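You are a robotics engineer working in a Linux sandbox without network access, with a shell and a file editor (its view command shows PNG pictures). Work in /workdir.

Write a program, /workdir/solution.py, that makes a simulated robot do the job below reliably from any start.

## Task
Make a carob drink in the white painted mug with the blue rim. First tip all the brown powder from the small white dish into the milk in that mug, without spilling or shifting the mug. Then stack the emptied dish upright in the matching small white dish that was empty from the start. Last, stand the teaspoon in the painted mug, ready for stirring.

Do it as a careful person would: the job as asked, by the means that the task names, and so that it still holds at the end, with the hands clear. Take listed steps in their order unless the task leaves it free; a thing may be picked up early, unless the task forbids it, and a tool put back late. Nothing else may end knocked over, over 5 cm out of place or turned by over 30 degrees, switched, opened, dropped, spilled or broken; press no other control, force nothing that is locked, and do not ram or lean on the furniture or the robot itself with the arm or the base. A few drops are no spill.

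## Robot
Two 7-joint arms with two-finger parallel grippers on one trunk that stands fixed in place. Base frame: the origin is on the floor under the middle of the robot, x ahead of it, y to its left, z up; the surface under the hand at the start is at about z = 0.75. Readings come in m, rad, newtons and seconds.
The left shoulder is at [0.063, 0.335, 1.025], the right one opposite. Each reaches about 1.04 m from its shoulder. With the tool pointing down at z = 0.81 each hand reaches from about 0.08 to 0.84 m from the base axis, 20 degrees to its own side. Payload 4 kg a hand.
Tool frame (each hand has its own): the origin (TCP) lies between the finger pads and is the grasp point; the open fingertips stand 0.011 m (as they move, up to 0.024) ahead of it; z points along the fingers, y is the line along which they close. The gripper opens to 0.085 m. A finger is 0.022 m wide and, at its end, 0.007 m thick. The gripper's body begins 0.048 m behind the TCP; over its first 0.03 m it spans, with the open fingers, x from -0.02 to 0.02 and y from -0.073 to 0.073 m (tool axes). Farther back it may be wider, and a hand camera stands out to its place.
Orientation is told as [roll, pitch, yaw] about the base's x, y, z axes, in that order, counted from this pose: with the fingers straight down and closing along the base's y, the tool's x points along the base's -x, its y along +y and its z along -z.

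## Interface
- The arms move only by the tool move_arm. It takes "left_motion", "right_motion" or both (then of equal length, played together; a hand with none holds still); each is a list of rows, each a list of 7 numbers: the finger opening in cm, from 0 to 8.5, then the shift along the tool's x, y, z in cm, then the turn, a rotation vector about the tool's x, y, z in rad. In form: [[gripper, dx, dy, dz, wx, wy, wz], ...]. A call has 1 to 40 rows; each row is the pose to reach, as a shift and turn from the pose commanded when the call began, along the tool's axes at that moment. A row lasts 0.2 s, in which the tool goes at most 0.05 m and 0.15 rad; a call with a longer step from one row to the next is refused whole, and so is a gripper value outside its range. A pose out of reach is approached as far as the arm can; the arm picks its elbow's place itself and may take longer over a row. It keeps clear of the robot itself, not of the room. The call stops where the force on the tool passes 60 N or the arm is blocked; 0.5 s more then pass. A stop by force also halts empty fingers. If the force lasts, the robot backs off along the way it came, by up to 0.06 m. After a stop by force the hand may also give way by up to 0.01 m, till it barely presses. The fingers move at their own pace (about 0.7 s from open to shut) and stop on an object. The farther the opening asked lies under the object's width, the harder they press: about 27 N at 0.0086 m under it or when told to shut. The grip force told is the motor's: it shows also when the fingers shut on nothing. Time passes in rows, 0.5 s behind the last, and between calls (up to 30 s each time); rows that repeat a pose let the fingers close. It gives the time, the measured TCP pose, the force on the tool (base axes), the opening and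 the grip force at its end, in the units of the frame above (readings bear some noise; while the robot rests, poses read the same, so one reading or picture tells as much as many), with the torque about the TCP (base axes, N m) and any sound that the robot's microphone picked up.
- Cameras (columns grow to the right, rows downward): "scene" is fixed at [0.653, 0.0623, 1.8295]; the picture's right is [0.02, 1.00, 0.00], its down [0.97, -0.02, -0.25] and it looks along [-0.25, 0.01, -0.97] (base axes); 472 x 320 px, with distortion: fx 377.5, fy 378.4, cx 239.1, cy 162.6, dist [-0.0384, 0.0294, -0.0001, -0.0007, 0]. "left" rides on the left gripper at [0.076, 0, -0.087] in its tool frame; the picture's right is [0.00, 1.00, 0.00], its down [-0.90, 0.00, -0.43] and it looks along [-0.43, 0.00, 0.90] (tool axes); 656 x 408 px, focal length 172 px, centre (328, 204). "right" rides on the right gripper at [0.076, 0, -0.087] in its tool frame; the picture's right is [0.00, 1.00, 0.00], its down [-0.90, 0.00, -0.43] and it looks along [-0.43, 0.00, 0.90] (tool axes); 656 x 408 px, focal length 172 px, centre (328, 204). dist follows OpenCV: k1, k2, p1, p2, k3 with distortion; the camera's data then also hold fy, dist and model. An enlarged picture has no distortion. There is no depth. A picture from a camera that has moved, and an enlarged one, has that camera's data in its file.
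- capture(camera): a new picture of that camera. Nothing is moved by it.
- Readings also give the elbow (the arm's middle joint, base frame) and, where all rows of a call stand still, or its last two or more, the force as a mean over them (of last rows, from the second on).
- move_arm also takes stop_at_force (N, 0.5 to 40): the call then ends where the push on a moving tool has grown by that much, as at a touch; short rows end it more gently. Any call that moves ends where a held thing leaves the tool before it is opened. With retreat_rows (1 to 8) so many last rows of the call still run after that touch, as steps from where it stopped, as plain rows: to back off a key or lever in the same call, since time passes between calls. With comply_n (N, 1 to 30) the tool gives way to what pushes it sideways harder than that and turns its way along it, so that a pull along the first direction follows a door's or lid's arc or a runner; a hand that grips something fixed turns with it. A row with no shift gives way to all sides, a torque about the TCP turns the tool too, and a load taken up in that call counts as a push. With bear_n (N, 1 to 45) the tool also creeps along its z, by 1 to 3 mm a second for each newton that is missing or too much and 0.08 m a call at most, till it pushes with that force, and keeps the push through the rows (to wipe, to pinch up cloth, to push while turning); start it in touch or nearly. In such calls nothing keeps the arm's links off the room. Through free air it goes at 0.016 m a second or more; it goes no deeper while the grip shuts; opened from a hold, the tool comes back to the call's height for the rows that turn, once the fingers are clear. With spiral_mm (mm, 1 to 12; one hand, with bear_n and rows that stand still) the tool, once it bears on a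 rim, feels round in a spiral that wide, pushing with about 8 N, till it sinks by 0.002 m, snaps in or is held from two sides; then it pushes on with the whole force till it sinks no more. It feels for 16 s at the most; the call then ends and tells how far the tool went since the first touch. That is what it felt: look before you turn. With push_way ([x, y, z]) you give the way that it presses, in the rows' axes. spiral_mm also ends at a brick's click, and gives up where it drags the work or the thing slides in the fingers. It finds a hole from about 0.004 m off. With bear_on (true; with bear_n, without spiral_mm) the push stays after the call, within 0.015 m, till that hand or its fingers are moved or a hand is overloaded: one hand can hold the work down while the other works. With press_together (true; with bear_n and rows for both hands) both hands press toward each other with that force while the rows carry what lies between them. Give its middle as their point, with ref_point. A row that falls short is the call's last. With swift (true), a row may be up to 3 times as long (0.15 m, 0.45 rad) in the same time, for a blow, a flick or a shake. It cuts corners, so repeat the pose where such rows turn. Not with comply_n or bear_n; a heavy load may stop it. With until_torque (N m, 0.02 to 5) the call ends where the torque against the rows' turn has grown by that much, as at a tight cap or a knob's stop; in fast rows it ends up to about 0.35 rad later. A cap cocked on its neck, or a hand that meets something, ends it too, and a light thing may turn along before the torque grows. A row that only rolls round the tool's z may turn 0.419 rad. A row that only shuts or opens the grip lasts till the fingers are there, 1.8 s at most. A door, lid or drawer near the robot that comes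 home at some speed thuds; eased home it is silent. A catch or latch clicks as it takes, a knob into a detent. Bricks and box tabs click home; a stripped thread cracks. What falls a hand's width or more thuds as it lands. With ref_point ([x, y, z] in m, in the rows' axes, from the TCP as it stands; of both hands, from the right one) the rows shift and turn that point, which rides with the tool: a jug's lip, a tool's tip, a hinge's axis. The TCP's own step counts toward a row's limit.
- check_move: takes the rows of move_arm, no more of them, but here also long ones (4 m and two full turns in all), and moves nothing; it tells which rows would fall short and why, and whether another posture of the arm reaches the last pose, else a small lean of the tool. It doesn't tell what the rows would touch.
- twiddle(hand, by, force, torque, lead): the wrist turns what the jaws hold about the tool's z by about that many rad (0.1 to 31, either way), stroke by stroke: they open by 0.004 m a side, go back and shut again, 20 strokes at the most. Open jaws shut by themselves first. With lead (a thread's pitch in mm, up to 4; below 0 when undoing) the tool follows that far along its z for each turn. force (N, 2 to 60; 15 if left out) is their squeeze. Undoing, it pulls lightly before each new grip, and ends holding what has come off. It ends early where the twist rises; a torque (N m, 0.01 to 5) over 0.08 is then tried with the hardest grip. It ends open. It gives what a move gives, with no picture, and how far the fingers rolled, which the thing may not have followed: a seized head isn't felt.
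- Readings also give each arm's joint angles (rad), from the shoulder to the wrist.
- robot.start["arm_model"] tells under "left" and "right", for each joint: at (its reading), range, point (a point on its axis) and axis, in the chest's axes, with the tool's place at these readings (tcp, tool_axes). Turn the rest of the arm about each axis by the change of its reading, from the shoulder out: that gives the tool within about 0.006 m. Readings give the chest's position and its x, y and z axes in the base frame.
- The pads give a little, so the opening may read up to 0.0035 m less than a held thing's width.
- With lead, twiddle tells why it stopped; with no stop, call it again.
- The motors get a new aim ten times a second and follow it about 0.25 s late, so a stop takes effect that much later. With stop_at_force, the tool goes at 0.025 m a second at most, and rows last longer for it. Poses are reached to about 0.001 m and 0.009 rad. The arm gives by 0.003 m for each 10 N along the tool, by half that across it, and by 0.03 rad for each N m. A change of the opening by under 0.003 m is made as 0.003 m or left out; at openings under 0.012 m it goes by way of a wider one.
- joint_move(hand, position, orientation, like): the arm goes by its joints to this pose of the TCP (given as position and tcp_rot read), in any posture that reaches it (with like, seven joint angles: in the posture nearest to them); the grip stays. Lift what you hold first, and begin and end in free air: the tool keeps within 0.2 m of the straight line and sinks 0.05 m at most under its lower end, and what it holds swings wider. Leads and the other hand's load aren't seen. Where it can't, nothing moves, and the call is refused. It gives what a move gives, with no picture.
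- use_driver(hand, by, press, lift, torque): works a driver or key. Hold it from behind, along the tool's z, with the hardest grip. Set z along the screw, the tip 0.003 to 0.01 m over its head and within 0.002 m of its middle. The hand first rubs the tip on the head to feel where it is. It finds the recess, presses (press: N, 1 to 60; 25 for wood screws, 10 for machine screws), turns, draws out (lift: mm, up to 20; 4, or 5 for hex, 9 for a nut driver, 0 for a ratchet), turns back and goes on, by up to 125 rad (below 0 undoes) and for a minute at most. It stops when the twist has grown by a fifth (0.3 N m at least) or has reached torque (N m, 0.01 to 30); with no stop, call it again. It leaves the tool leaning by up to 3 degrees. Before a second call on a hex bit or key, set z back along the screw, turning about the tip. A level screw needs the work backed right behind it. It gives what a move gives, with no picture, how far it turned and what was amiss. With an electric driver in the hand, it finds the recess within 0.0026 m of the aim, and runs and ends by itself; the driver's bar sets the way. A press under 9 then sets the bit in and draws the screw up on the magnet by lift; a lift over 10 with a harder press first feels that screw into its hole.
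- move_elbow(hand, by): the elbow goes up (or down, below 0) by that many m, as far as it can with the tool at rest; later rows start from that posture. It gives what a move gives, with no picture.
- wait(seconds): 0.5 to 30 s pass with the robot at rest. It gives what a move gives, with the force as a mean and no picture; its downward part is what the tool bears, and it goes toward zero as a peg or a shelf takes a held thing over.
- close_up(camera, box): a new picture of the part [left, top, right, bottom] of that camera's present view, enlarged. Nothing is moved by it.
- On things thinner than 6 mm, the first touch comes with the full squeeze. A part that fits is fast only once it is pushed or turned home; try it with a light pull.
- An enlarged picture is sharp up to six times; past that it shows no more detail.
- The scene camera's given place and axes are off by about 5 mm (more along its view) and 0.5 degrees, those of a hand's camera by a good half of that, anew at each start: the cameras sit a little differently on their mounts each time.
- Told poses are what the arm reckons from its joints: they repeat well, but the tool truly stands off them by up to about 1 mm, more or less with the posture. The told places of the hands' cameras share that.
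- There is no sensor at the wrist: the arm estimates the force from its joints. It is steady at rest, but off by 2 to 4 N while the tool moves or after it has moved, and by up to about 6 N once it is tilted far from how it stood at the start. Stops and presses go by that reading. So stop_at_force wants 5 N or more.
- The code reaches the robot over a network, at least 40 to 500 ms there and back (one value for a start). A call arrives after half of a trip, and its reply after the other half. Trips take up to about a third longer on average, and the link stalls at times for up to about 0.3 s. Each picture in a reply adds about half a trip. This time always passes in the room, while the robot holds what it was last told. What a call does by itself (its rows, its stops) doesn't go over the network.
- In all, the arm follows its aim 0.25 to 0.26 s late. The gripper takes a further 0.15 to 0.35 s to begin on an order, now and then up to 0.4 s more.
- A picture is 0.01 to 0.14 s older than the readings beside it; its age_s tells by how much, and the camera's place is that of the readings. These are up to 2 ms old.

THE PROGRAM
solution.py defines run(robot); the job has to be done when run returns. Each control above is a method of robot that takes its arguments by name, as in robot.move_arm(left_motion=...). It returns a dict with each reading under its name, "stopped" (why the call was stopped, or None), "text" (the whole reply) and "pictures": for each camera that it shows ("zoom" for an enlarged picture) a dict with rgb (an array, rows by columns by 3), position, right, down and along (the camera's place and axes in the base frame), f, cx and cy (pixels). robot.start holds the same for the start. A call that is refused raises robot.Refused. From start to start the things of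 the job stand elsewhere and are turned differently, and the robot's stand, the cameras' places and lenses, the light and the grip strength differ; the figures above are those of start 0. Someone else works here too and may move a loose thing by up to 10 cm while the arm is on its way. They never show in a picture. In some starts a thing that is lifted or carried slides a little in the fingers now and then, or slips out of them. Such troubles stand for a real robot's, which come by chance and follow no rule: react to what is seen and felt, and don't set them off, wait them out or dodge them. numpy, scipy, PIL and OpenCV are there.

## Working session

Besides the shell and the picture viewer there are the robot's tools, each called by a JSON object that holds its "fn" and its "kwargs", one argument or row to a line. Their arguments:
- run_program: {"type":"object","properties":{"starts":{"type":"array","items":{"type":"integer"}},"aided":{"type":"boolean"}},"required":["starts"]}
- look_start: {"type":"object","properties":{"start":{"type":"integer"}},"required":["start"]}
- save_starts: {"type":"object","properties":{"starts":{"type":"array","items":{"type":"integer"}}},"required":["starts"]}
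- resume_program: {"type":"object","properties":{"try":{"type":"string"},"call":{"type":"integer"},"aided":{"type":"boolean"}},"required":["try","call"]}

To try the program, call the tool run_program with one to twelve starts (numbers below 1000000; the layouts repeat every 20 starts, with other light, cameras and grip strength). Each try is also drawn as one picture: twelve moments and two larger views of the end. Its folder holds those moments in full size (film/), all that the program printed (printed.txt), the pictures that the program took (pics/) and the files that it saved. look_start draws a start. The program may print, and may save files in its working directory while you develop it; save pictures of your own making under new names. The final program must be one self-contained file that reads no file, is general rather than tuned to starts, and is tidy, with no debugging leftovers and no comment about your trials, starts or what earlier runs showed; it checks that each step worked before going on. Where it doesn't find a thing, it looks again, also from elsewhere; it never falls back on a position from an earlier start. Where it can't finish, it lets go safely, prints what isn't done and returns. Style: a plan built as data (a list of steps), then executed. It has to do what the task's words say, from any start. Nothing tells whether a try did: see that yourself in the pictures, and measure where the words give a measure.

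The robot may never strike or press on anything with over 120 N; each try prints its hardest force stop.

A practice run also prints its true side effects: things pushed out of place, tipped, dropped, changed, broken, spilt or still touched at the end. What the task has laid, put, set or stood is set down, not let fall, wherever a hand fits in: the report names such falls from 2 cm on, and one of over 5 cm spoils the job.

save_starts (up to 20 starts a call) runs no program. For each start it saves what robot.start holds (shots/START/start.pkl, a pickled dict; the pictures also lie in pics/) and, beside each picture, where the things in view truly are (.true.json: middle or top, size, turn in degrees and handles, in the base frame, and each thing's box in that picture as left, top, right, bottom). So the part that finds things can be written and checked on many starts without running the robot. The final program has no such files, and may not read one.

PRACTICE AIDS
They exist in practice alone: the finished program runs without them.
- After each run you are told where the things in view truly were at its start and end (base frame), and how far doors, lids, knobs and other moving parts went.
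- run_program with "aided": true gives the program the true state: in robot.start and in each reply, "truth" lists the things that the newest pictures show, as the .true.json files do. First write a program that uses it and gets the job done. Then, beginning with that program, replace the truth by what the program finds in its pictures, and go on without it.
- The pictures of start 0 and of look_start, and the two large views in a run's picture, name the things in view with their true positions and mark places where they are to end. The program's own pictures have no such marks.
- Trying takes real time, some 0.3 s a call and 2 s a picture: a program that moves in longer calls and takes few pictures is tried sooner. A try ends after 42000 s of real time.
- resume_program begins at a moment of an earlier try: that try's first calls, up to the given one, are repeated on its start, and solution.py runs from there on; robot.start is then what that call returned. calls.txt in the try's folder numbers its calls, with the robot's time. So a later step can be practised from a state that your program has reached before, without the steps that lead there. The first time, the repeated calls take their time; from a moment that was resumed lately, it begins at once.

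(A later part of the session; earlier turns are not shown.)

```bash
cd /workdir && ls && wc -l dev/parts/* && cat dev/parts/1_head* dev/parts/2_vision*
```

```text
__pycache__
dev
pics
runs
shots
solution.py
start0
  124 dev/parts/1_head.py
  210 dev/parts/2_vision.py
   83 dev/parts/3_things.py
  177 dev/parts/4_arm.py
  143 dev/parts/5_planner.py
   92 dev/parts/6_job.py
  100 dev/parts/7_motions.py
  193 dev/parts/8_steps.py
 1122 total
"""Make a carob drink: tip the powder into the mug, stack the dishes, stand the spoon in the mug.

The job is the list PLAN at the end of this file. Things are found by fitting their outlines to
the pictures; hand poses are chosen by playing the arm's motion through against a height map.
Lengths are in metres, angles in radians, and poses are 4 x 4 matrices.
"""
import copy
import itertools
import math
from collections import Counter
from dataclasses import dataclass, replace
from functools import cache, partial
from math import pi, radians

import cv2
import numpy as np
from scipy import ndimage
from scipy.spatial.distance import cdist
from scipy.spatial.transform import Rotation

TABLE_Z = 0.75
WORK_AREA = (np.array([0.22, -0.66]), np.array([1.10, 0.66]))
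MAP_CELL = 0.008
GOOD_FIT = 0.6  # least match of an outline, from 0 to 1
BROWN = 0.22  # least log ratio of red to blue of the powder, against the table

DISH_RADIUS, DISH_FOOT_RADIUS, DISH_HEIGHT = 0.0425, 0.038, 0.026
DISH_FLARE = radians(10)
NESTED_HEIGHT = 0.021  # foot of the upper dish over the foot of the lower one
MUG_RADIUS, MUG_INNER_RADIUS, MUG_HEIGHT, MUG_FLOOR = 0.0405, 0.036, 0.103, 0.006
HANDLE_LINE = np.array([(46, 0, 89), (55, 0, 91), (65, 0, 86), (71, 0, 75), (73, 0, 62), (70, 0, 50),
                        (62, 0, 42), (48, 0, 34)]) / 1000
# The spoon as it lies, from the handle's end to the tip: place along it, half width, height.
SPOON_PROFILE = np.array([
    (-70, 0, 2), (-69, 2.8, 2), (-66, 4.3, 1.5), (-55, 4.2, 1.2), (-45, 4.1, 1.8), (-35, 3.8, 3.5),
    (-20, 3.2, 7), (0, 2.3, 11), (13, 1.8, 13), (20, 2, 13), (24, 3.5, 11.5), (27, 7.8, 10),
    (31, 10.8, 9.5), (38, 13.4, 9.5), (46, 14.3, 9.5), (54, 13.2, 9.5), (62, 10.2, 9.5),
    (68, 5.4, 9.5), (70, 0, 9.5)]) / 1000

FINGER_TIP, FINGER_HALF_WIDTH = 0.024, 0.011
CAMERA_PLACE = np.array([0.0763, 0.0, -0.086])
CAMERA_AXES = np.array([[0, 1, 0], [-0.9028, 0, -0.43], [-0.43, 0, 0.9028]])
# Spheres that cover the hand with its jaws ajar, the two finger pads first: x, y, z, radius.
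HAND = np.array([(0, side * y, z, radius) for y, z, radius in
                 ((10, 11, 12), (20, -18, 18), (36, -40, 18), (50, -66, 18), (28, -85, 26)) for side in (1, -1)]
                + [(0, 0, -50, 22), (0, 0, -100, 40), (0, 0, -140, 46), (0, 0, -190, 50), (0, 0, -250, 50),
                   (0, 0, -310, 65), (82, 0, -100, 20), (55, 0, -105, 16)]) / 1000
WIDE_OPEN, AJAR, EMPTY_GRIP = 0.085, 0.022, 0.0015

# Paces, as the shift and the turn of one row.
BRISK, CARRYING, GENTLE = (0.04, 0.12), (0.025, 0.09), (0.012, 0.07)
POURING, CREEPING = (0.01, 0.044), (0.0008, 0.02)
CARRY_HEIGHT = 0.13  # of a carried thing over the table, clear of the mug
ATTEMPTS = 5  # at each step
SPECK = 2e-6  # an area of powder too small to be a crumb
OVERVIEW = (128, 10, 528, 259)  # the part of a hand camera's field that lies ahead of the gripper
BEAM = 24  # routes that the planner follows up
X, Y, Z = np.eye(3)


# ---------------------------------------------------------------------------- geometry

def pose(rotation=np.eye(3), place=(0, 0, 0)):
    """One pose, or a stack of them."""
    rotation, place = np.asarray(rotation), np.asarray(place)
    result = np.zeros(np.broadcast_shapes(rotation.shape[:-2], place.shape[:-1]) + (4, 4))
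    result[..., :3, :3], result[..., :3, 3], result[..., 3, 3] = rotation, place, 1
    return result


def turn(axis, angle):
    return pose(Rotation.from_rotvec(np.multiply.outer(angle, axis)).as_matrix())


def shift(by):
    return pose(place=by)


def apply(poses, points):
    """The points (n x 3) as each of the poses places them."""
    return points @ np.swapaxes(poses[..., :3, :3], -1, -2) + poses[..., None, :3, 3]


def pinned(orientation, point, place):
    """The pose of this orientation that brings its own `point` to `place`."""
    return shift(place) @ orientation @ shift(-np.asarray(point))


def difference(start, end):
    """Shift and rotation vector from one pose to another, in base axes."""
    rotation = end[..., :3, :3] @ np.swapaxes(start[..., :3, :3], -1, -2)
    return end[..., :3, 3] - start[..., :3, 3], Rotation.from_matrix(rotation).as_rotvec()


def apart(start, end):
    """Distance and angle between poses."""
    return tuple(np.linalg.norm(part, axis=-1) for part in difference(start, end))


def between(start, end, share):
    by, about = difference(start, end)
    return pose(Rotation.from_rotvec(about * share).as_matrix() @ start[..., :3, :3],
                start[..., :3, 3] + by * share)


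def unit(vectors):
    return vectors / np.maximum(np.linalg.norm(vectors, axis=-1, keepdims=True), 1e-12)


def circle(radius, height, count=48):
    angle = np.arange(count) * 2 * pi / count
    return np.column_stack([radius * np.cos(angle), radius * np.sin(angle), np.full(count, height)])


def grid(low, high, cell, z):
    """Points of a level grid, indexed by x and then by y."""
    x, y = (np.arange(a, b + cell / 2, cell) for a, b in zip(low, high))
    return np.stack(np.broadcast_arrays(x[:, None], y[None, :], z), axis=-1)


def heading(of):
    return math.atan2(of[1, 0], of[0, 0])


# ---------------------------------------------------------------------------- seeing

class View:
    """A picture and the camera that took it."""

    def __init__(self, picture):
        self.eye = np.array(picture["position"], float)
        self.axes = np.array([picture["right"], picture["down"], picture["along"]], float)
        self.focal = np.array([picture["f"], picture.get("fy", picture["f"])])
        self.centre = np.array([picture["cx"], picture["cy"]]) - 0.5
        self.distortion = picture.get("dist")
        self.log = np.log(np.asarray(picture["rgb"], np.float32) + 16)
        self.size = np.array(self.log.shape[1::-1])
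        self.clear = np.ones(self.log.shape[:2], np.float32)  # 0 where the robot is in the way

    def moved(self, by):
        """Move the camera by a transform of the base frame."""
        self.eye, self.axes = by[:3, :3] @ self.eye + by[:3, 3], self.axes @ by[:3, :3].T
        return self

    def project(self, points):
        local = (points - self.eye) @ self.axes.T
        flat = local[..., :2] / np.maximum(local[..., 2:], 1e-3)
        if self.distortion is not None:
            square = np.minimum((flat ** 2).sum(-1, keepdims=True), 1.5)
            flat = flat * (1 + self.distortion[0] * square + self.distortion[1] * square ** 2)
        return flat * self.focal + self.centre

    def scale(self, point):
        """Pixels per metre at a point."""
        return self.focal[0] / max((point - self.eye) @ self.axes[2], 0.03)

    def sample(self, image, points, border=cv2.BORDER_CONSTANT):
        """The values that an image of this view has where it shows the points."""
        pixels = np.clip(self.project(points), -9, 9999).astype(np.float32)
        values = cv2.remap(image, pixels.reshape(-1, *pixels.shape[-2:]), None, cv2.INTER_LINEAR,
                           borderMode=border)
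        return values.reshape(points.shape[:-1] + image.shape[2:])

    def hide_hull(self, corners):
        cv2.fillConvexPoly(self.clear, cv2.convexHull(self.project(corners).round().astype(np.int32)), 0)

    def hide_spheres(self, centres, radii):
        for centre, radius in zip(centres, radii):
            if (centre - self.eye) @ self.axes[2] > radius:
                ray = unit(centre - self.eye)
                side = unit(np.cross(ray, self.axes[0]))
                self.hide_hull(centre + circle(radius, 0, 16) @ [side, np.cross(ray, side), ray])

    def bare(self):
        """An image that is 1 where the view shows a wide plain surface, such as the table."""
        plain = (np.linalg.norm(edge_field(self.log, 1.2, 0.02), axis=-1) < 0.5).astype(np.uint8)
        plain = cv2.morphologyEx(plain, cv2.MORPH_OPEN, cv2.getStructuringElement(cv2.MORPH_ELLIPSE, (7, 7)))
        _, labels, stats, _ = cv2.connectedComponentsWithStats(plain, connectivity=4)
        wide = plain * (stats[labels, cv2.CC_STAT_AREA] > 0.015 * plain.size)
        return cv2.dilate(wide, np.ones((3, 3), np.uint8)) * self.clear

    def redness(self, near):
        """An image of how much redder (below 0: bluer) the view is than the table near a place."""
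        red, _, blue = cv2.split(cv2.GaussianBlur(self.log, (0, 0), 0.8))
        around = near + np.vstack([circle(radius, 0) for radius in (0.05, 0.06, 0.075)])
        around = around[self.sample(self.clear, around) > 0.99]
        return red - blue - np.median(self.sample(red - blue, around) if len(around) else red - blue)


def edge_field(log_image, blur, faint):
    """Direction of the edge at each pixel as a doubled angle; its length runs to 1 for a clear edge."""
    mixed = cv2.GaussianBlur(cv2.transform(log_image, np.float32([[.3, .5, .2], [.4, 0, -.4]])), (0, 0), blur)
    across, down = (cv2.Scharr(mixed, cv2.CV_32F, *order, scale=blur / 32) for order in ((1, 0), (0, 1)))
    aa, dd, ad = (across ** 2).sum(-1), (down ** 2).sum(-1), (across * down).sum(-1)
    return np.dstack([aa - dd, 2 * ad]) / (aa + dd + faint ** 2)[..., None]


@dataclass
class Outline:
    """The edge of a thing, as one side of a thin tube that runs through the points."""
    points: np.ndarray
    tangents: np.ndarray
    tube: np.ndarray
    headings: tuple = (0.0,)

    def match(self, view, edges, poses):
        """For each pose, how well each point of the outline lies on an edge."""
        points = apply(poses, self.points)
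        tangents = self.tangents @ np.swapaxes(poses[..., :3, :3], -1, -2)
        points = points + unit(np.cross(points - view.eye, tangents)) * self.tube[:, None]
        u, v = np.moveaxis(unit(view.project(points + 1e-4 * tangents) - view.project(points)), -1, 0)
        found = view.sample(edges, points)
        return found[..., 0] * (v * v - u * u) - found[..., 1] * 2 * u * v


def rim_outline(radius, height, wall):
    """The outer edge of a round rim and, with fewer points, its inner edge."""
    points = np.vstack([circle(radius - wall / 2, height - wall / 2, count) for count in (72, 24)])
    return Outline(points, unit(np.cross(Z, points)), np.repeat([wall / 2, -wall / 2], [72, 24]))


def curve_outline(corners, count, tube=0.0, headings=(0.0,)):
    """An outline of evenly spaced points along a line through the corners; of a tube, both sides."""
    length = np.r_[0, np.cumsum(np.linalg.norm(np.diff(corners, axis=0), axis=1))]
    along = np.linspace(0, length[-1], count)
    points = np.column_stack([np.interp(along, length, values) for values in corners.T])
    return Outline(points, unit(np.gradient(points, axis=0)), tube * (-1.0) ** np.arange(count), headings)


def pads_outline():
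    """The edges of the open finger pads that the hand's camera sees, from that camera's place."""
    lines = [((9.8, 43.4, 10.1), (9.8, 47.9, 10.1)), ((10.9, 48.9, 7), (10.9, 48.9, -22)),
             ((5, 42.4, 12), (-5, 42.4, 12)), ((-10.9, 42.4, 6), (-10.9, 42.4, -19)),
             ((10.9, 44.9, -25.2), (10.9, 47.9, -25.2))]
    ends = np.array([np.multiply(line, (1, side, 1)) for line in lines for side in (1, -1)]) / 1000
    points = np.vstack([np.linspace(first, last, 8) for first, last in ends]) - CAMERA_PLACE
    return Outline(points, np.repeat(unit(ends[:, 1] - ends[:, 0]), 8, axis=0), np.zeros(len(points)))


ALL_ROUND = tuple(np.radians(np.arange(0, 360, 4)))
DISH_RIM = rim_outline(DISH_RADIUS, DISH_HEIGHT, 0.004)
MUG_RIM = rim_outline(MUG_RADIUS, MUG_HEIGHT, 0.003)
MUG_HANDLE = curve_outline(HANDLE_LINE, 48, 0.0045, ALL_ROUND)
SPOON_EDGE = curve_outline(np.vstack([SPOON_PROFILE * [1, -1, 1], SPOON_PROFILE[-2::-1]]), 80, 0, ALL_ROUND)
PAD_EDGES = pads_outline()


@dataclass
class Fit:
    pose: np.ndarray
    score: float  # mean match of the part in view
    seen: float  # share of the outline in view

    def good(self):
        return self.seen > 0.3 and self.score > GOOD_FIT


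def fit(view, outline, guess, play, pivot=None, faint=0.008, pull=0.01):
    """Fit an outline to a view. `play` is how far the guess may be off along and about the pivot's axes."""
    pivot = guess if pivot is None else pivot
    random = np.random.default_rng(0)
    play = np.asarray(play, float)
    scale = view.scale(apply(guess, outline.points).mean(0))

    def poses(tries):
        offsets = pose(Rotation.from_rotvec(tries[:, 3:] * play[3:]).as_matrix(), tries[:, :3] * play[:3])
        return pivot @ offsets @ (np.linalg.inv(pivot) @ guess)

    tries = np.vstack([np.zeros(6), random.normal(size=(1500, 6))])
    for blur in (0.0012, 0.0006, 0.0003):
        edges = edge_field(view.log, max(blur * scale, 0.9), faint) * view.clear[..., None]
        for _ in range(7):
            merit = outline.match(view, edges, poses(tries)).mean(1) - pull * (tries ** 2 * (play > 0)).sum(1)
            best = tries[np.argsort(-merit)[:30]]
            first, second, third = best[random.integers(len(best), size=(3, 300))]
            tries = np.vstack([best, first + 0.6 * (second - third) + 0.02 * random.normal(size=first.shape)])
    result = poses(best[:1])
    seen = view.sample(view.clear, apply(result, outline.points)).mean()
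    return Fit(result[0], outline.match(view, edges, result).mean() / max(seen, 0.05), seen)


def candidates(views, outline, low, high, count):
    """The likeliest poses of a thing that stands on the table between two corners, best first."""
    cell, level, margin = 0.002, 0.004, 38
    places = grid(low, high, cell, TABLE_Z)
    rows, columns = places.shape[:2]
    points, tangents = outline.points[::2], outline.tangents[::2]
    points = points + np.cross(tangents, Z) * outline.tube[::2, None]
    levels = np.round(points[:, 2] / level)
    layers = []
    for view in views:
        layers.append({})
        for index in set(levels):
            plane = grid(low - margin * cell, high + (margin + 1) * cell, cell,
                         TABLE_Z + points[levels == index, 2].mean())
            smooth = cv2.GaussianBlur(view.log, (0, 0), max(0.3, 0.3 * cell * view.scale(plane.mean((0, 1)))))
            edges = edge_field(view.sample(smooth, plane, cv2.BORDER_REPLICATE), 0.7, 0.012)
            layers[-1][index] = cv2.split(edges * view.sample(view.clear, plane)[..., None])
    best, best_heading = np.zeros((2, rows, columns), np.float32)
    for angle in outline.headings:
        offsets = np.round(apply(turn(Z, angle), points)[:, :2] / cell).astype(int) + margin
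        doubled = 2 * (np.arctan2(tangents[:, 1], tangents[:, 0]) + angle)
        total = np.zeros_like(best)
        for layer in layers:
            score = np.zeros_like(best)
            for (row, column), index, direction in zip(offsets, levels, doubled):
                for part, weight in zip(layer[index], (math.cos(direction), -math.sin(direction))):
                    cv2.scaleAdd(part[row:row + rows, column:column + columns], weight, score, score)
            # The cameras disagree by some millimetres, so each one's peaks are widened.
            score = np.maximum(score / len(points), 0) ** 2
            total += score + 4 * cv2.dilate(score, np.ones((7, 7), np.uint8))
        best_heading[total > best] = angle
        best = np.maximum(best, total)
    found = []
    while len(found) < count and best.max() > 0.1:
        row, column = np.unravel_index(best.argmax(), best.shape)
        found.append(shift(places[row, column]) @ turn(Z, float(best_heading[row, column])))
        cv2.circle(best, (int(column), int(row)), 20, 0, -1)
    return found


def height_map(views):
    """How high things may stand on each cell of the work area: up to where a camera sees past them."""
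    masks = [view.bare() for view in views]
    seen_past = np.array([sum(view.sample(mask, grid(*WORK_AREA, MAP_CELL, TABLE_Z + z)) > 0.5
                              for view, mask in zip(views, masks)) for z in np.arange(0, 0.22, MAP_CELL)])
    regions, _ = ndimage.label(ndimage.binary_erosion(seen_past[0] >= 2, np.ones((3, 3))))
    table = (regions == 1 + np.bincount(regions.ravel(), minlength=2)[1:].argmax()).astype(np.uint8)
    if table.any():
        cv2.fillConvexPoly(table, cv2.convexHull(cv2.findNonZero(table)), 1)
    behind_front_edge = np.maximum.accumulate(table, axis=0)
    return np.logical_and.accumulate(seen_past == 0).sum(0) * MAP_CELL * behind_front_edge
```

```bash
cd /workdir && cat dev/parts/3_things* dev/parts/4_arm*
```

```text
# ---------------------------------------------------------------------------- the things

def redness(view, place, points):
    """How much redder than the table the view is at those points of a thing that it shows."""
    points = apply(place, points)
    points = points[view.sample(view.clear, points) > 0.99]
    if not len(points):
        return np.zeros(1)
    return view.sample(view.redness(np.r_[place[:2, 3], TABLE_Z]), points)


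def brown_share(view, place):
    floor = np.vstack([circle(radius, 0.012, int(radius * 2000)) for radius in np.arange(0.002, 0.024, 0.003)])
    return (redness(view, place, floor) > BROWN).mean()


def white_rim(view, place):
    return abs(np.median(redness(view, place, DISH_RIM.points))) < 0.1


def looks_like_full_dish(view, place):
    return white_rim(view, place) and brown_share(view, place) > 0.08


def looks_like_empty_dish(view, place):
    return white_rim(view, place) and brown_share(view, place) < 0.04


def looks_like_mug(view, place):
    return np.percentile(redness(view, place, MUG_RIM.points), 30) < -0.03


def looks_like_spoon(view, place):
    """Steel has no colour of its own."""
    return abs(np.median(redness(view, place, SPOON_PROFILE * [1, 0, 1]))) < BROWN


@dataclass(eq=False)
class Thing:
    name: str
    outline: Outline
    looks_right: callable
    posts: list  # upright cylinders that it fills as it stands: x, radius, height
    spheres: np.ndarray = None  # what it fills in a hand: x, y, z, radius
    pose: np.ndarray = None  # where it was last seen
    home: np.ndarray = None  # where it was last picked up

    def is_round(self):
        return len(self.outline.headings) == 1

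    def play(self, by):
        """Room for a fit of the thing as it stands on the table."""
        return [by, by, 0, 0, 0, 0 if self.is_round() else 10 * by]


def make_things():
    ring = np.column_stack([circle(0.028, DISH_HEIGHT / 2, 8), np.full(8, 0.018)])
    row = np.array([(x, 0, 0.007, radius) for x, radius in
                    ((-0.03, 0.008), (-0.01, 0.008), (0.012, 0.009), (0.036, 0.015), (0.056, 0.015))])
    dish = [(0, DISH_RADIUS, DISH_HEIGHT)]
    mug = [(0, MUG_RADIUS, MUG_HEIGHT), (0.052, 0.012, 0.096), (0.068, 0.012, 0.09)]
    spoon = [(x, 0.016, 0.014) for x in np.linspace(-0.056, 0.056, 5)]
    return [Thing("painted mug", MUG_RIM, looks_like_mug, mug),
            Thing("empty dish", DISH_RIM, looks_like_empty_dish, dish),
            Thing("powder dish", DISH_RIM, looks_like_full_dish, dish, ring),
            Thing("teaspoon", SPOON_EDGE, looks_like_spoon, spoon, row)]


def turned_to_handle(views, mug):
    """The mug's pose with its x axis through the handle."""
    turns = turn(Z, np.array(MUG_HANDLE.headings))
    score = np.zeros(len(turns))
    for view in views:
        rim = fit(view, MUG_RIM, mug, [0.005, 0.005, 0, 0, 0, 0]).pose
        edges = edge_field(view.log, 0.9, 0.012) * view.clear[..., None]
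        view = copy.copy(view)
        view.clear = view.clear.copy()
        view.hide_hull(apply(rim, np.vstack([circle(MUG_RADIUS + 0.004, z) for z in (0, MUG_HEIGHT)])))
        beside = view.sample(view.clear, apply(rim @ turns, MUG_HANDLE.points))
        score += ((MUG_HANDLE.match(view, edges, rim @ turns) - 0.2) * beside).mean(1)
    return mug @ turns[score.argmax()]


# ---------------------------------------------------------------------------- the robot

class Setback(Exception):
    """A step did not go as meant, and may be tried again."""


class Moved(Setback):
    """A thing has to be looked for again."""

    def __init__(self, thing, how="is no longer where it was"):
        super().__init__(f"the {thing.name} {how}")
        self.thing = thing


class Chain:
    """The kinematics of one arm, for many postures at once."""

    def __init__(self, model, chest):
        self.chest, self.tool = chest, pose(np.transpose(model["tool_axes"]), model["tcp"])
        self.rest, self.points = np.array(model["at"]), np.array(model["point"])
        self.axes = unit(np.array(model["axis"]))
        self.low, self.high = np.transpose(model["range"])

    def place(self, joints):
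        """The tool's pose, and a point and the axis of each joint."""
        frame, points, axes = self.chest, [], []
        for angle, point, axis in zip((joints - self.rest).T, self.points, self.axes):
            rotation = turn(axis, angle)
            rotation[:, :3, 3] = point - rotation[:, :3, :3] @ point
            frame = frame @ rotation
            points.append(frame[:, :3, :3] @ point + frame[:, :3, 3])
            axes.append(frame[:, :3, :3] @ axis)
        return frame @ self.tool, np.stack(points, 1), np.stack(axes, 1)

    def advance(self, joints, goal):
        """Postures a step nearer to the goal by the least joint motion, and where their joints were."""
        tool, points, axes = self.place(joints)
        error = np.hstack([goal[:, :3, 3] - tool[:, :3, 3],
                           np.cross(tool[:, :3, :3], goal[:, :3, :3], axis=1).sum(2) / 2])
        columns = np.concatenate([np.cross(axes, tool[:, None, :3, 3] - points), axes], axis=2)
        jacobian = np.swapaxes(columns, 1, 2)
        off_limits = 0.5 * (np.clip(joints, self.low + 0.22, self.high - 0.22) - joints)[..., None]
        rest = np.linalg.solve(jacobian @ columns + 2e-4 * np.eye(6), error[..., None] - jacobian @ off_limits)
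        change = (off_limits + columns @ rest)[..., 0]
        change /= np.maximum(abs(change).max(1, keepdims=True) / 0.4, 1)
        return np.clip(joints + change, self.low + 0.03, self.high - 0.03), points


def arm_spheres(tool, joint_points):
    """Centres and radii of spheres that cover the hand, the forearm and the upper arm."""
    shoulder, elbow, wrist = (joint_points[..., None, index, :] for index in (1, 3, 5))
    share = np.linspace(0.2, 1, 5)[:, None]
    centres = [apply(tool, HAND[:, :3]), wrist + (elbow - wrist) * share, elbow + (shoulder - elbow) * share]
    return np.concatenate(centres, axis=-2), np.r_[HAND[:, 3], np.full(10, 0.06)]


def gripper_hulls(opening):
    """Corners of convex pieces that cover what the hand's camera sees of its own gripper."""
    tip, inner = FINGER_TIP - 0.012 * (opening / WIDE_OPEN) ** 2, opening / 2
    sections = [(0.012, inner - 0.001, inner + 0.009, tip + 0.001),
                (0.012, inner - 0.001, inner + 0.016, tip - 0.036),
                (0.017, inner, inner + 0.03, tip - 0.044), (0.016, 0, 0.05 + inner / 2, -0.046),
                (0.02, 0, 0.073, -0.075)]
    for side in (1, -1):
        rings = [list(itertools.product((x, -x), (side * near, side * far), [z])) for x, near, far, z in sections]
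        yield from (np.array(first + second) for first, second in zip(rings, rings[1:]))


class Camera:
    def __init__(self, robot, name, arm=None):
        self.robot, self.name, self.arm = robot, name, arm
        picture = robot.start.get("pictures", {}).get(name) or robot.capture(camera=name)["pictures"][name]
        self.whole = View(picture).moved(np.linalg.inv(self.carrier()))
        self.correction = np.eye(4)  # from where the camera is said to sit on its carrier to where it does

    def carrier(self):
        return self.arm.pose if self.arm else np.eye(4)

    def take(self, box=None):
        """A view of the part [left, top, right, bottom] of the camera's field, or of all of it."""
        if box is None:
            picture = self.robot.capture(camera=self.name)["pictures"][self.name]
        else:
            picture = self.robot.close_up(camera=self.name, box=[int(edge) for edge in box])["pictures"]["zoom"]
        return View(picture).moved(self.carrier() @ self.correction @ np.linalg.inv(self.carrier()))

    def frame(self, points, margin):
        """The box that holds the points with a margin; None where they lie out of the field."""
        view = copy.copy(self.whole).moved(self.carrier())
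        pixels = view.project(points)
        if ((pixels > 0) & (pixels < view.size)).all(1).mean() < 0.3:
            return None
        pixels = np.clip(pixels, 0, view.size)
        extent = np.ptp(pixels, axis=0) + 2 * margin * view.scale(points.mean(0))
        size = view.size * np.clip((extent / view.size).max(), 1 / 6, 1)
        corner = np.clip((pixels.min(0) + pixels.max(0) - size) / 2, 0, view.size - size)
        return np.r_[corner, corner + size].round()


class Arm:
    def __init__(self, robot, name):
        self.robot, self.name, self.side = robot, name, 1 if name == "left" else -1
        start = robot.start
        self.chain = Chain(start["arm_model"][name],
                           pose(np.transpose(start["chest axes"]), start["chest position"]))
        self.read(start)
        self.opening = min(self.width, WIDE_OPEN)
        self.held = None  # the thing in the fingers
        self.hold = None  # its pose in the tool frame
        self.camera = Camera(robot, name, self)

    def read(self, reply):
        rotation = Rotation.from_euler("xyz", reply[f"{self.name}_tcp_rot"]).as_matrix()
        self.pose = pose(rotation @ np.diag([-1, 1, -1]), reply[f"{self.name}_position"])
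        self.joints = np.array(reply[f"{self.name}_joint angles"])
        self.width = reply[f"{self.name}_grip_width"]

    def spheres(self):
        return arm_spheres(self.pose, self.chain.place(self.joints[None])[1][0])

    def rows(self, poses):
        relative = np.linalg.inv(self.pose) @ np.array(poses)
        rows = np.column_stack([np.full(len(poses), self.opening * 100), relative[:, :3, 3] * 100,
                                Rotation.from_matrix(relative[:, :3, :3]).as_rotvec()])
        return {f"{self.name}_motion": rows.round(5).tolist()}

    def can_follow(self, poses):
        """Ask the robot about as much of a path as one question holds."""
        distance, angle = apart(np.array([self.pose, *poses[:-1]]), np.array(poses))
        count = min(40, ((distance.cumsum() < 3.9) & (angle.cumsum() < 3.9 * pi)).sum())
        return "fall short" not in self.robot.check_move(**self.rows(poses[:count]))["text"]

    def follow(self, poses, pace=BRISK, **options):
        """Move through the poses. True if a touch that was asked for ended the move."""
        steps = []
        for start, end in zip([self.pose, *poses], poses):
            count = max(1, math.ceil(max(np.divide(apart(start, end), pace)) - 1e-6))
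            steps += [between(start, end, index / count) for index in range(1, count + 1)]
        for first in range(0, len(steps), 40):
            part = steps[first:first + 40]
            reply = self.robot.move_arm(**self.rows(part), **options)
            self.read(reply)
            if self.held:
                self.held.pose = self.pose @ self.hold
                if self.width < EMPTY_GRIP:
                    lost, self.held = self.held, None
                    raise Moved(lost, "slipped out of the fingers")
            if reply["stopped"] and "stop_at_force" in options:
                return True
            distance, angle = apart(part[-1], self.pose)
            if distance > 0.012 or angle > 0.05:
                raise Setback(f"the {self.name} hand stopped {distance:.3f} m and {angle:.2f} rad short")
        return False

    def rise(self, by, pace=GENTLE):
        self.follow([shift(by * Z) @ self.pose], pace)

    def rise_clear(self):
        """Go straight up till the fingertips and what they hold are at carrying height."""
        lowest = apply(self.held.pose, self.held.spheres[:, :3])[:, 2].min() - 0.01 if self.held else np.inf
        lack = TABLE_Z + CARRY_HEIGHT - min(lowest, self.pose[2, 3] - FINGER_TIP)
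        if lack > 0.005:
            self.rise(lack, CARRYING)

    def touch_down(self, at_most):
        """Lower the hand till it feels something. False if it never does."""
        return self.follow([shift(-at_most * Z) @ self.pose], CREEPING, stop_at_force=5)

    def set_fingers(self, opening):
        self.opening = opening
        self.follow([self.pose])

    def let_go(self):
        self.held = None
        self.set_fingers(AJAR)
```

```bash
cd /workdir && cat dev/parts/5_* dev/parts/6_* dev/parts/7_*
```

```text
# ---------------------------------------------------------------------------- choosing motions

@dataclass
class Motion:
    """A family of tool paths: path(hold, *choice) for each choice, where `hold` is the thing in the tool."""
    path: callable
    choices: tuple  # the values that each parameter may take
    dislike: callable = lambda *choice: 0.0
    target: Thing = None  # what the fingertips and the held thing are meant to come close to


@dataclass
class Route:
    """A way for an arm through some motions."""
    arm: Arm
    hold: np.ndarray
    cost: float
    joints: np.ndarray  # the posture at its end
    legs: tuple = ()  # for each motion, the choice and the poses, of which the first two lead up to it

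    def end(self):
        return self.legs[-1][1][-1] if self.legs else self.arm.pose


class Surroundings:
    """What an arm has to keep clear of."""

    def __init__(self, clutter, things, other_arm):
        self.clutter, self.things, self.other_arm = clutter, things, other_arm.spheres()

    def gaps(self, centres, radii, delicate, target):
        """Gaps of spheres to what is surely there, and to the clutter. The first few may near the target."""
        height = centres[..., 2] - TABLE_Z
        sure = height.copy()
        sure[:, :delicate] = np.inf
        for thing in self.things:
            first = delicate if thing is target else 0
            for x, radius, top in thing.posts:
                offset = centres[:, first:, :2] - (thing.pose @ [x, 0, 0, 1])[:2]
                beside = np.hypot(offset[..., 0], offset[..., 1]) - radius
                distance = np.hypot(np.maximum(beside, 0), np.maximum(
                    centres[:, first:, 2] - thing.pose[2, 3] - top, 0))
                sure[:, first:] = np.minimum(sure[:, first:], distance)
        others, other_radii = self.other_arm
        nearest = cdist(centres[:, ::3].reshape(-1, 3), others[::2]) - other_radii[::2] - 0.03
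        sure[:, ::3] = np.minimum(sure[:, ::3], nearest.min(1).reshape(len(sure), -1))
        cells = np.round((centres - [*WORK_AREA[0], TABLE_Z]) / MAP_CELL).astype(int)
        loose = self.clutter[tuple(np.moveaxis(np.clip(cells, 0, np.array(self.clutter.shape) - 1), -1, 0))]
        return np.stack([sure - radii, loose - radii])


def rehearse(chain, joints, paths, load, gaps):
    """Play tool paths through. Gives the cost of each (infinite if it fails) and the last postures.

    `load` holds the spheres of the carried thing in the tool frame, for each path.
    """
    joints, cost, strain = joints.copy(), np.zeros(len(paths)), np.zeros(len(paths))
    radii = np.r_[load[0, :, 3], arm_spheres(np.eye(4), np.zeros((7, 3)))[1]]
    least = np.full((2, len(paths), len(radii)), np.inf)
    alive = np.arange(len(paths))
    for index in range(1, paths.shape[1]):
        start, end = paths[alive, index - 1], paths[alive, index]
        by, about = difference(start, end)
        count = math.ceil(max(abs(by).max() / 0.03, np.linalg.norm(about, axis=1).max() / 0.15))
        for share in [*np.linspace(0, 1, count + 1)[1:], 1, 1]:
            tool = pose(Rotation.from_rotvec(about * share).as_matrix() @ start[:, :3, :3],
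                        start[:, :3, 3] + by * share)
            moved, joint_points = chain.advance(joints[alive], tool)
            cost[alive] += 0.15 * np.linalg.norm(moved - joints[alive], axis=1)
            joints[alive] = moved
            # Joint limits are shunned, and so is a straight wrist, where the arm's choice is hard to foresee.
            room = np.column_stack([moved - chain.low, chain.high - moved, abs(moved[:, 5]) + 0.05])
            strain[alive] = np.maximum(strain[alive], 5 * (np.maximum(1 - room / 0.45, 0) ** 2).sum(1))
            centres = np.concatenate([apply(tool, load[alive, :, :3]), arm_spheres(tool, joint_points)[0]], axis=1)
            least[:, alive] = np.minimum(least[:, alive], gaps(centres, radii, load.shape[1] + 2))
        distance, angle = apart(chain.place(joints[alive])[0], end)
        alive = alive[(distance < 0.004) & (angle < 0.03) & (least[0, alive].min(1) > 0)]
        if not len(alive):
            break
    crowding = np.maximum(1 - least / (0.012 + 0.5 * radii), 0) ** 2
    total = np.full(len(paths), np.inf)
    total[alive] = (cost + strain + 4 * crowding.sum((0, 2)))[alive]
    return total, joints


def extend(routes, motion, thing, surroundings):
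    """The cheapest ways to go on from these routes of one arm through one more motion."""
    choices = np.array(list(itertools.product(*motion.choices)))
    paths, origins = [], []
    for number, route in enumerate(routes):
        start = route.end()
        path = np.stack(np.broadcast_arrays(*motion.path(route.hold, *choices.T)), axis=1)
        swing = difference(start, path[:, 0])[1][:, 2]
        # The hand turns to the motion's first pose the short way round or, if that is far, the long way.
        for extra, rows in ((0 * swing, np.arange(len(path))),
                            (-2 * pi * np.sign(swing), np.flatnonzero(abs(swing) > pi / 2))):
            lead = [np.broadcast_to(start, path[:, 0].shape)]
            for share in (1 / 3, 2 / 3):
                lead.append(between(start, path[:, 0], share))
                lead[-1][:, :3, :3] = turn(Z, extra * share)[:, :3, :3] @ lead[-1][:, :3, :3]
            paths.append(np.concatenate([np.stack(lead, axis=1), path], axis=1)[rows])
            origins += [(number, row) for row in rows]
    paths, (parents, rows) = np.concatenate(paths), np.transpose(origins)
    spheres = thing.spheres if thing else np.zeros((0, 4))
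    loads = np.array([np.column_stack([apply(route.hold, spheres[:, :3]), spheres[:, 3]]) for route in routes])
    cost, joints = rehearse(routes[0].arm.chain, np.array([route.joints for route in routes])[parents], paths,
                            loads[parents], partial(surroundings.gaps, target=motion.target))
    cost += np.array([route.cost for route in routes])[parents] + motion.dislike(*choices[rows].T)
    kept, children = [], Counter()
    for index in np.argsort(cost)[:np.isfinite(cost).sum()]:
        children[parents[index]] += 1
        if len(kept) < BEAM and children[parents[index]] <= max(3, 2 * BEAM / len(routes)):
            route = routes[parents[index]]
            kept.append(replace(route, cost=cost[index], joints=joints[index],
                                legs=route.legs + ((choices[rows[index]], paths[index, 1:]),)))
    return kept


def best_routes(job, arms, thing, holds, motions):
    """Routes through the motions, best first; `holds` lists (cost, pose of the thing in the tool)."""
    others = [other for other in job.things if other is not thing and other.pose is not None]
    found = []
    for arm in arms:
        surroundings = Surroundings(job.clutter, others, job.other(arm))
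        routes = [Route(arm, hold, cost, arm.joints) for cost, hold in holds]
        for motion in motions:
            routes = routes and extend(routes, motion, thing, surroundings)
        found += routes
    return sorted(found, key=lambda route: route.cost)


def begin(job, arms, thing, holds, motions):
    """Choose the best route that the robot confirms, and go to the first pose of its first motion."""
    for route in best_routes(job, arms, thing, holds, motions):
        if route.arm.can_follow([step for _, poses in route.legs for step in poses]):
            choice, poses = route.legs[0]
            if not route.arm.held:
                route.arm.opening = AJAR
            route.arm.follow(poses[:3], CARRYING if route.arm.held else BRISK)
            return route.arm, route.hold, choice
    raise Setback("no clear way is within reach")


# ---------------------------------------------------------------------------- keeping track

class Job:
    """The robot's arms and cameras, and what they have found out about the table."""

    def __init__(self, robot):
        self.robot = robot
        self.arms = [Arm(robot, "left"), Arm(robot, "right")]
        self.cameras = [arm.camera for arm in self.arms] + [Camera(robot, "scene")]
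        self.things = make_things()
        self.mug, self.spare, self.dish, self.spoon = self.things
        self.clutter = np.full((1, 1, 1), np.inf)  # distance from each cell to anything else on the table

    def other(self, arm):
        return self.arms[arm is self.arms[0]]

    def holder(self, thing):
        return next((arm for arm in self.arms if arm.held is thing), None)

    def look(self, camera, box=None, showing=None):
        """A view in which the arms and what they hold, other than `showing`, are marked as in the way."""
        view = camera.take(box)
        for arm in self.arms:
            if arm is camera.arm:
                for corners in gripper_hulls(arm.width):
                    view.hide_hull(apply(arm.pose, corners))
            else:
                view.hide_spheres(*arm.spheres())
            if arm.held not in (None, showing):
                view.hide_spheres(apply(arm.held.pose, arm.held.spheres[:, :3]), arm.held.spheres[:, 3])
        return view

    def look_at(self, camera, thing, place, margin=0.035):
        return self.look(camera, camera.frame(apply(place, thing.outline.points), margin), thing)

    def examine(self, camera, thing, guess, play):
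        """The thing's pose if a close-up shows it near the guess, else None."""
        view = self.look_at(camera, thing, guess)
        found = fit(view, thing.outline, guess, play)
        return found.pose if found.good() and thing.looks_right(view, found.pose) else None

    def find(self, thing, views):
        """Search the views for a thing and confirm it in a close-up. True if it is found."""
        guesses = candidates(list(views.values()), thing.outline, *WORK_AREA, count=8)
        if thing.pose is not None:
            guesses.sort(key=lambda guess: math.dist(guess[:2, 3], thing.pose[:2, 3]))
        taken = [other.pose for other in self.things[:self.things.index(thing)]
                 if other.pose is not None and not self.holder(other)]
        for guess in guesses:
            if any(math.dist(guess[:2, 3], other[:2, 3]) < 0.045 for other in taken):
                continue
            fits = {camera: fit(view, thing.outline, guess, thing.play(0.005)) for camera, view in views.items()}
            witnesses = sorted((camera for camera in fits if fits[camera].seen > 0.5),
                               key=lambda camera: -fits[camera].score)[:2]
            if any(fits[camera].score < 0.85 * GOOD_FIT for camera in witnesses):
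                continue
            for camera in sorted(witnesses, key=lambda camera: camera.arm is None):
                place = self.examine(camera, thing, fits[camera].pose, thing.play(0.003))
                if place is not None:
                    thing.pose = turned_to_handle(views.values(), place) if thing is self.mug else place
                    return True
        return False

    def map_clutter(self, views):
        heights, cells = height_map(views), grid(*WORK_AREA, MAP_CELL, TABLE_Z)
        for thing in self.things:
            for x, radius, _ in thing.posts:
                offset = cells[..., :2] - (thing.pose @ [x, 0, 0, 1])[:2]
                heights[np.linalg.norm(offset, axis=-1) < radius + 0.018] = 0
        free = np.arange(0, 0.4, MAP_CELL) >= heights[..., None]
        self.clutter = ndimage.distance_transform_edt(free) * MAP_CELL

    def confirm(self, arm, thing):
        """Pin a thing down with the hand's camera. It is a setback if the thing has been moved."""
        place = self.examine(arm.camera, thing, thing.pose, thing.play(0.006))
        if place is None or apart(place, thing.pose)[0] > 0.02:
            raise Moved(thing)
        thing.pose = place

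    def check_hold(self, arm):
        """Measure how the held thing sits in the fingers, in which it may have slid."""
        thing = arm.held
        view = self.look_at(arm.camera, thing, thing.pose, margin=0.02)
        for slack in (1, 3):
            found = fit(view, thing.outline, thing.pose, np.multiply([.002, .001, .002, .02, .05, .02], slack),
                        pivot=arm.pose @ shift(0.018 * Z), pull=0.004)
            if found.good():
                thing.pose, arm.hold = found.pose, np.linalg.inv(arm.pose) @ found.pose
                return
        raise Setback(f"the {thing.name} is not seen in the fingers")


# ---------------------------------------------------------------------------- the motions

FINGERS_DOWN = turn(X, pi)  # with the hand's camera toward +x
BEARINGS = np.radians(np.arange(0, 360, 15))
LOOKOUTS = [(0.38, 0.42, 1.10, 30, 48), (0.44, 0.30, 1.16, 15, 36), (0.50, 0.48, 1.12, 55, 42)]


def raised(poses, by):
    return shift(by * Z) @ poses


def parking(arm, lookout):
    """To a pose (x, y, z, degrees inward, degrees of lean) out of the way that overlooks the table."""
    x, y, z, inward, lean = lookout
    tool = shift([x, arm.side * y, z]) @ turn(Z, -arm.side * radians(inward)) @ turn(Y, -radians(lean)) @ FINGERS_DOWN
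    return Motion(lambda hold, higher: [shift(np.multiply.outer(higher, Z)) @ tool], ([0, 0.05],),
                  lambda higher: 40 * higher)


def dish_holds():
    """Pinches of the dish's wall by a hand that leans along the rim, so that it need not tip far."""
    height = 0.0105
    radius = DISH_RADIUS - (DISH_HEIGHT - height) * math.tan(DISH_FLARE) - 0.0031
    return [(abs(lean - 45) / 12, np.linalg.inv(pinned(
        turn(X, -side * DISH_FLARE) @ turn(Y, -radians(lean)) @ FINGERS_DOWN,
        (-FINGER_HALF_WIDTH, 0, FINGER_TIP), (0, side * radius, height))))
        for lean in (32, 45, 57) for side in (1, -1)]


def spoon_holds():
    """Pinches of the handle's end with a corner of the fingertips on the table, the camera facing the bowl."""
    return [(abs(lean - 8) / 12, np.linalg.inv(pinned(
        turn(Y, -radians(lean)) @ FINGERS_DOWN,
        (-np.sign(lean) * FINGER_HALF_WIDTH, 0, FINGER_TIP), (-0.056 - 0.005 * np.sign(lean), 0, 0))))
        for lean in (-30, -18, -6, 6, 20)]


def fetching(thing, place):
    """From where the fingers hide none of the thing at place(), to just over it, down, and up again."""
    def path(hold, bearing):
        grasp = np.linalg.inv(hold)
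        pivot = np.zeros(3) if thing.is_round() else (grasp @ [0, 0, FINGER_TIP, 1])[:3]
        offsets = [(-0.09 if thing.is_round() else -0.03, 0, 0.11), (0, 0, 0.028), (0, 0, 0), (0, 0, CARRY_HEIGHT)]
        return [place() @ pinned(turn(Z, bearing), pivot, pivot) @ shift(by) @ grasp for by in offsets]
    if thing.is_round():
        return Motion(path, (BEARINGS,))
    # Jaws that shut a little askew on a handle square it up.
    return Motion(path, (np.radians([-10, -5, 0, 5, 10]),), lambda bearing: 25 * abs(bearing))


@partial(np.vectorize, signature="()->(4,4)")
@cache
def tipped_dish(tilt):
    """The dish tipped toward +x, with its lip as low over the middle of the mug's rim as is safe."""
    dish, gap = pinned(turn(Y, tilt), (DISH_RADIUS - 0.003, 0, DISH_HEIGHT), (-0.008, 0, 0)), 0.007
    wall = apply(dish, np.vstack(np.linspace(circle(DISH_FOOT_RADIUS, 0, 90), circle(DISH_RADIUS, DISH_HEIGHT, 90), 9)))
    inside = np.maximum(MUG_INNER_RADIUS - np.hypot(wall[:, 0], wall[:, 1]), 0)
    near = inside < gap
    return raised(dish, MUG_HEIGHT + (np.sqrt(gap ** 2 - inside[near] ** 2) - wall[near, 2]).max(initial=0))


def pouring_pose(mug, hold, bearing, lip, tilt):
    """`bearing` is the way that the powder runs; `lip` is how far round the rim it leaves, away from the grip."""
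    side = np.sign(np.linalg.inv(hold)[1, 3])
    return shift(mug.pose[:3, 3]) @ turn(Z, bearing) @ tipped_dish(tilt) @ turn(Z, side * lip) @ np.linalg.inv(hold)


def pouring(mug):
    """Over the mug, tipping as far as the arm comfortably can, and back."""
    def path(hold, bearing, lip, farthest):
        there = [pouring_pose(mug, hold, bearing, lip, share * farthest) for share in np.linspace(0, 1, 5)]
        return [raised(there[0], 0.02), *there[1:], *there[-2:0:-1], raised(there[0], 0.02)]

    def dislike(bearing, lip, farthest):
        return abs(lip - radians(45)) + 40 * (radians(146) - farthest) ** 2
    return Motion(path, (BEARINGS, np.radians([15, 35, 55, 80]), np.radians([120, 132, 143])), dislike, mug)


def stacking(spare):
    """Down beside the lower dish, where the hand's camera sees past the upper one, then across and in."""
    def path(hold, bearing):
        side = np.sign(np.linalg.inv(hold)[1, 3])
        offsets = [(-0.11, -0.05 * side, CARRY_HEIGHT), (-0.055, -0.035 * side, DISH_HEIGHT + 0.014),
                   (0, 0, DISH_HEIGHT + 0.008), (0, 0, NESTED_HEIGHT), (0, 0, 0.06), (0, 0, CARRY_HEIGHT)]
        return [shift(spare.pose[:3, 3]) @ turn(Z, bearing) @ shift(by) @ np.linalg.inv(hold) for by in offsets]
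    return Motion(path, (BEARINGS,), target=spare)


def standing(mug):
    """The spoon swings upright over the mug and sinks in; the hand then draws back and up."""
    def path(hold, bearing, pitch):
        def tool(slope, height):
            spoon = pinned(turn(Y, slope), SPOON_PROFILE[-1], (0.017, 0, height))
            return shift(mug.pose[:3, 3]) @ turn(Z, bearing) @ spoon @ np.linalg.inv(hold)
        back = raised(tool(pitch, MUG_FLOOR), 0.01) @ shift(-0.045 * Z)
        return [tool(radians(40), MUG_HEIGHT + 0.03), tool(pitch, MUG_HEIGHT + 0.015),
                tool(pitch, MUG_HEIGHT - 0.015), tool(pitch, MUG_FLOOR), back, raised(back, 0.1)]
    return Motion(path, (BEARINGS, np.radians([70, 75, 82])), lambda bearing, pitch: 8 * abs(pitch - radians(73)), mug)
```

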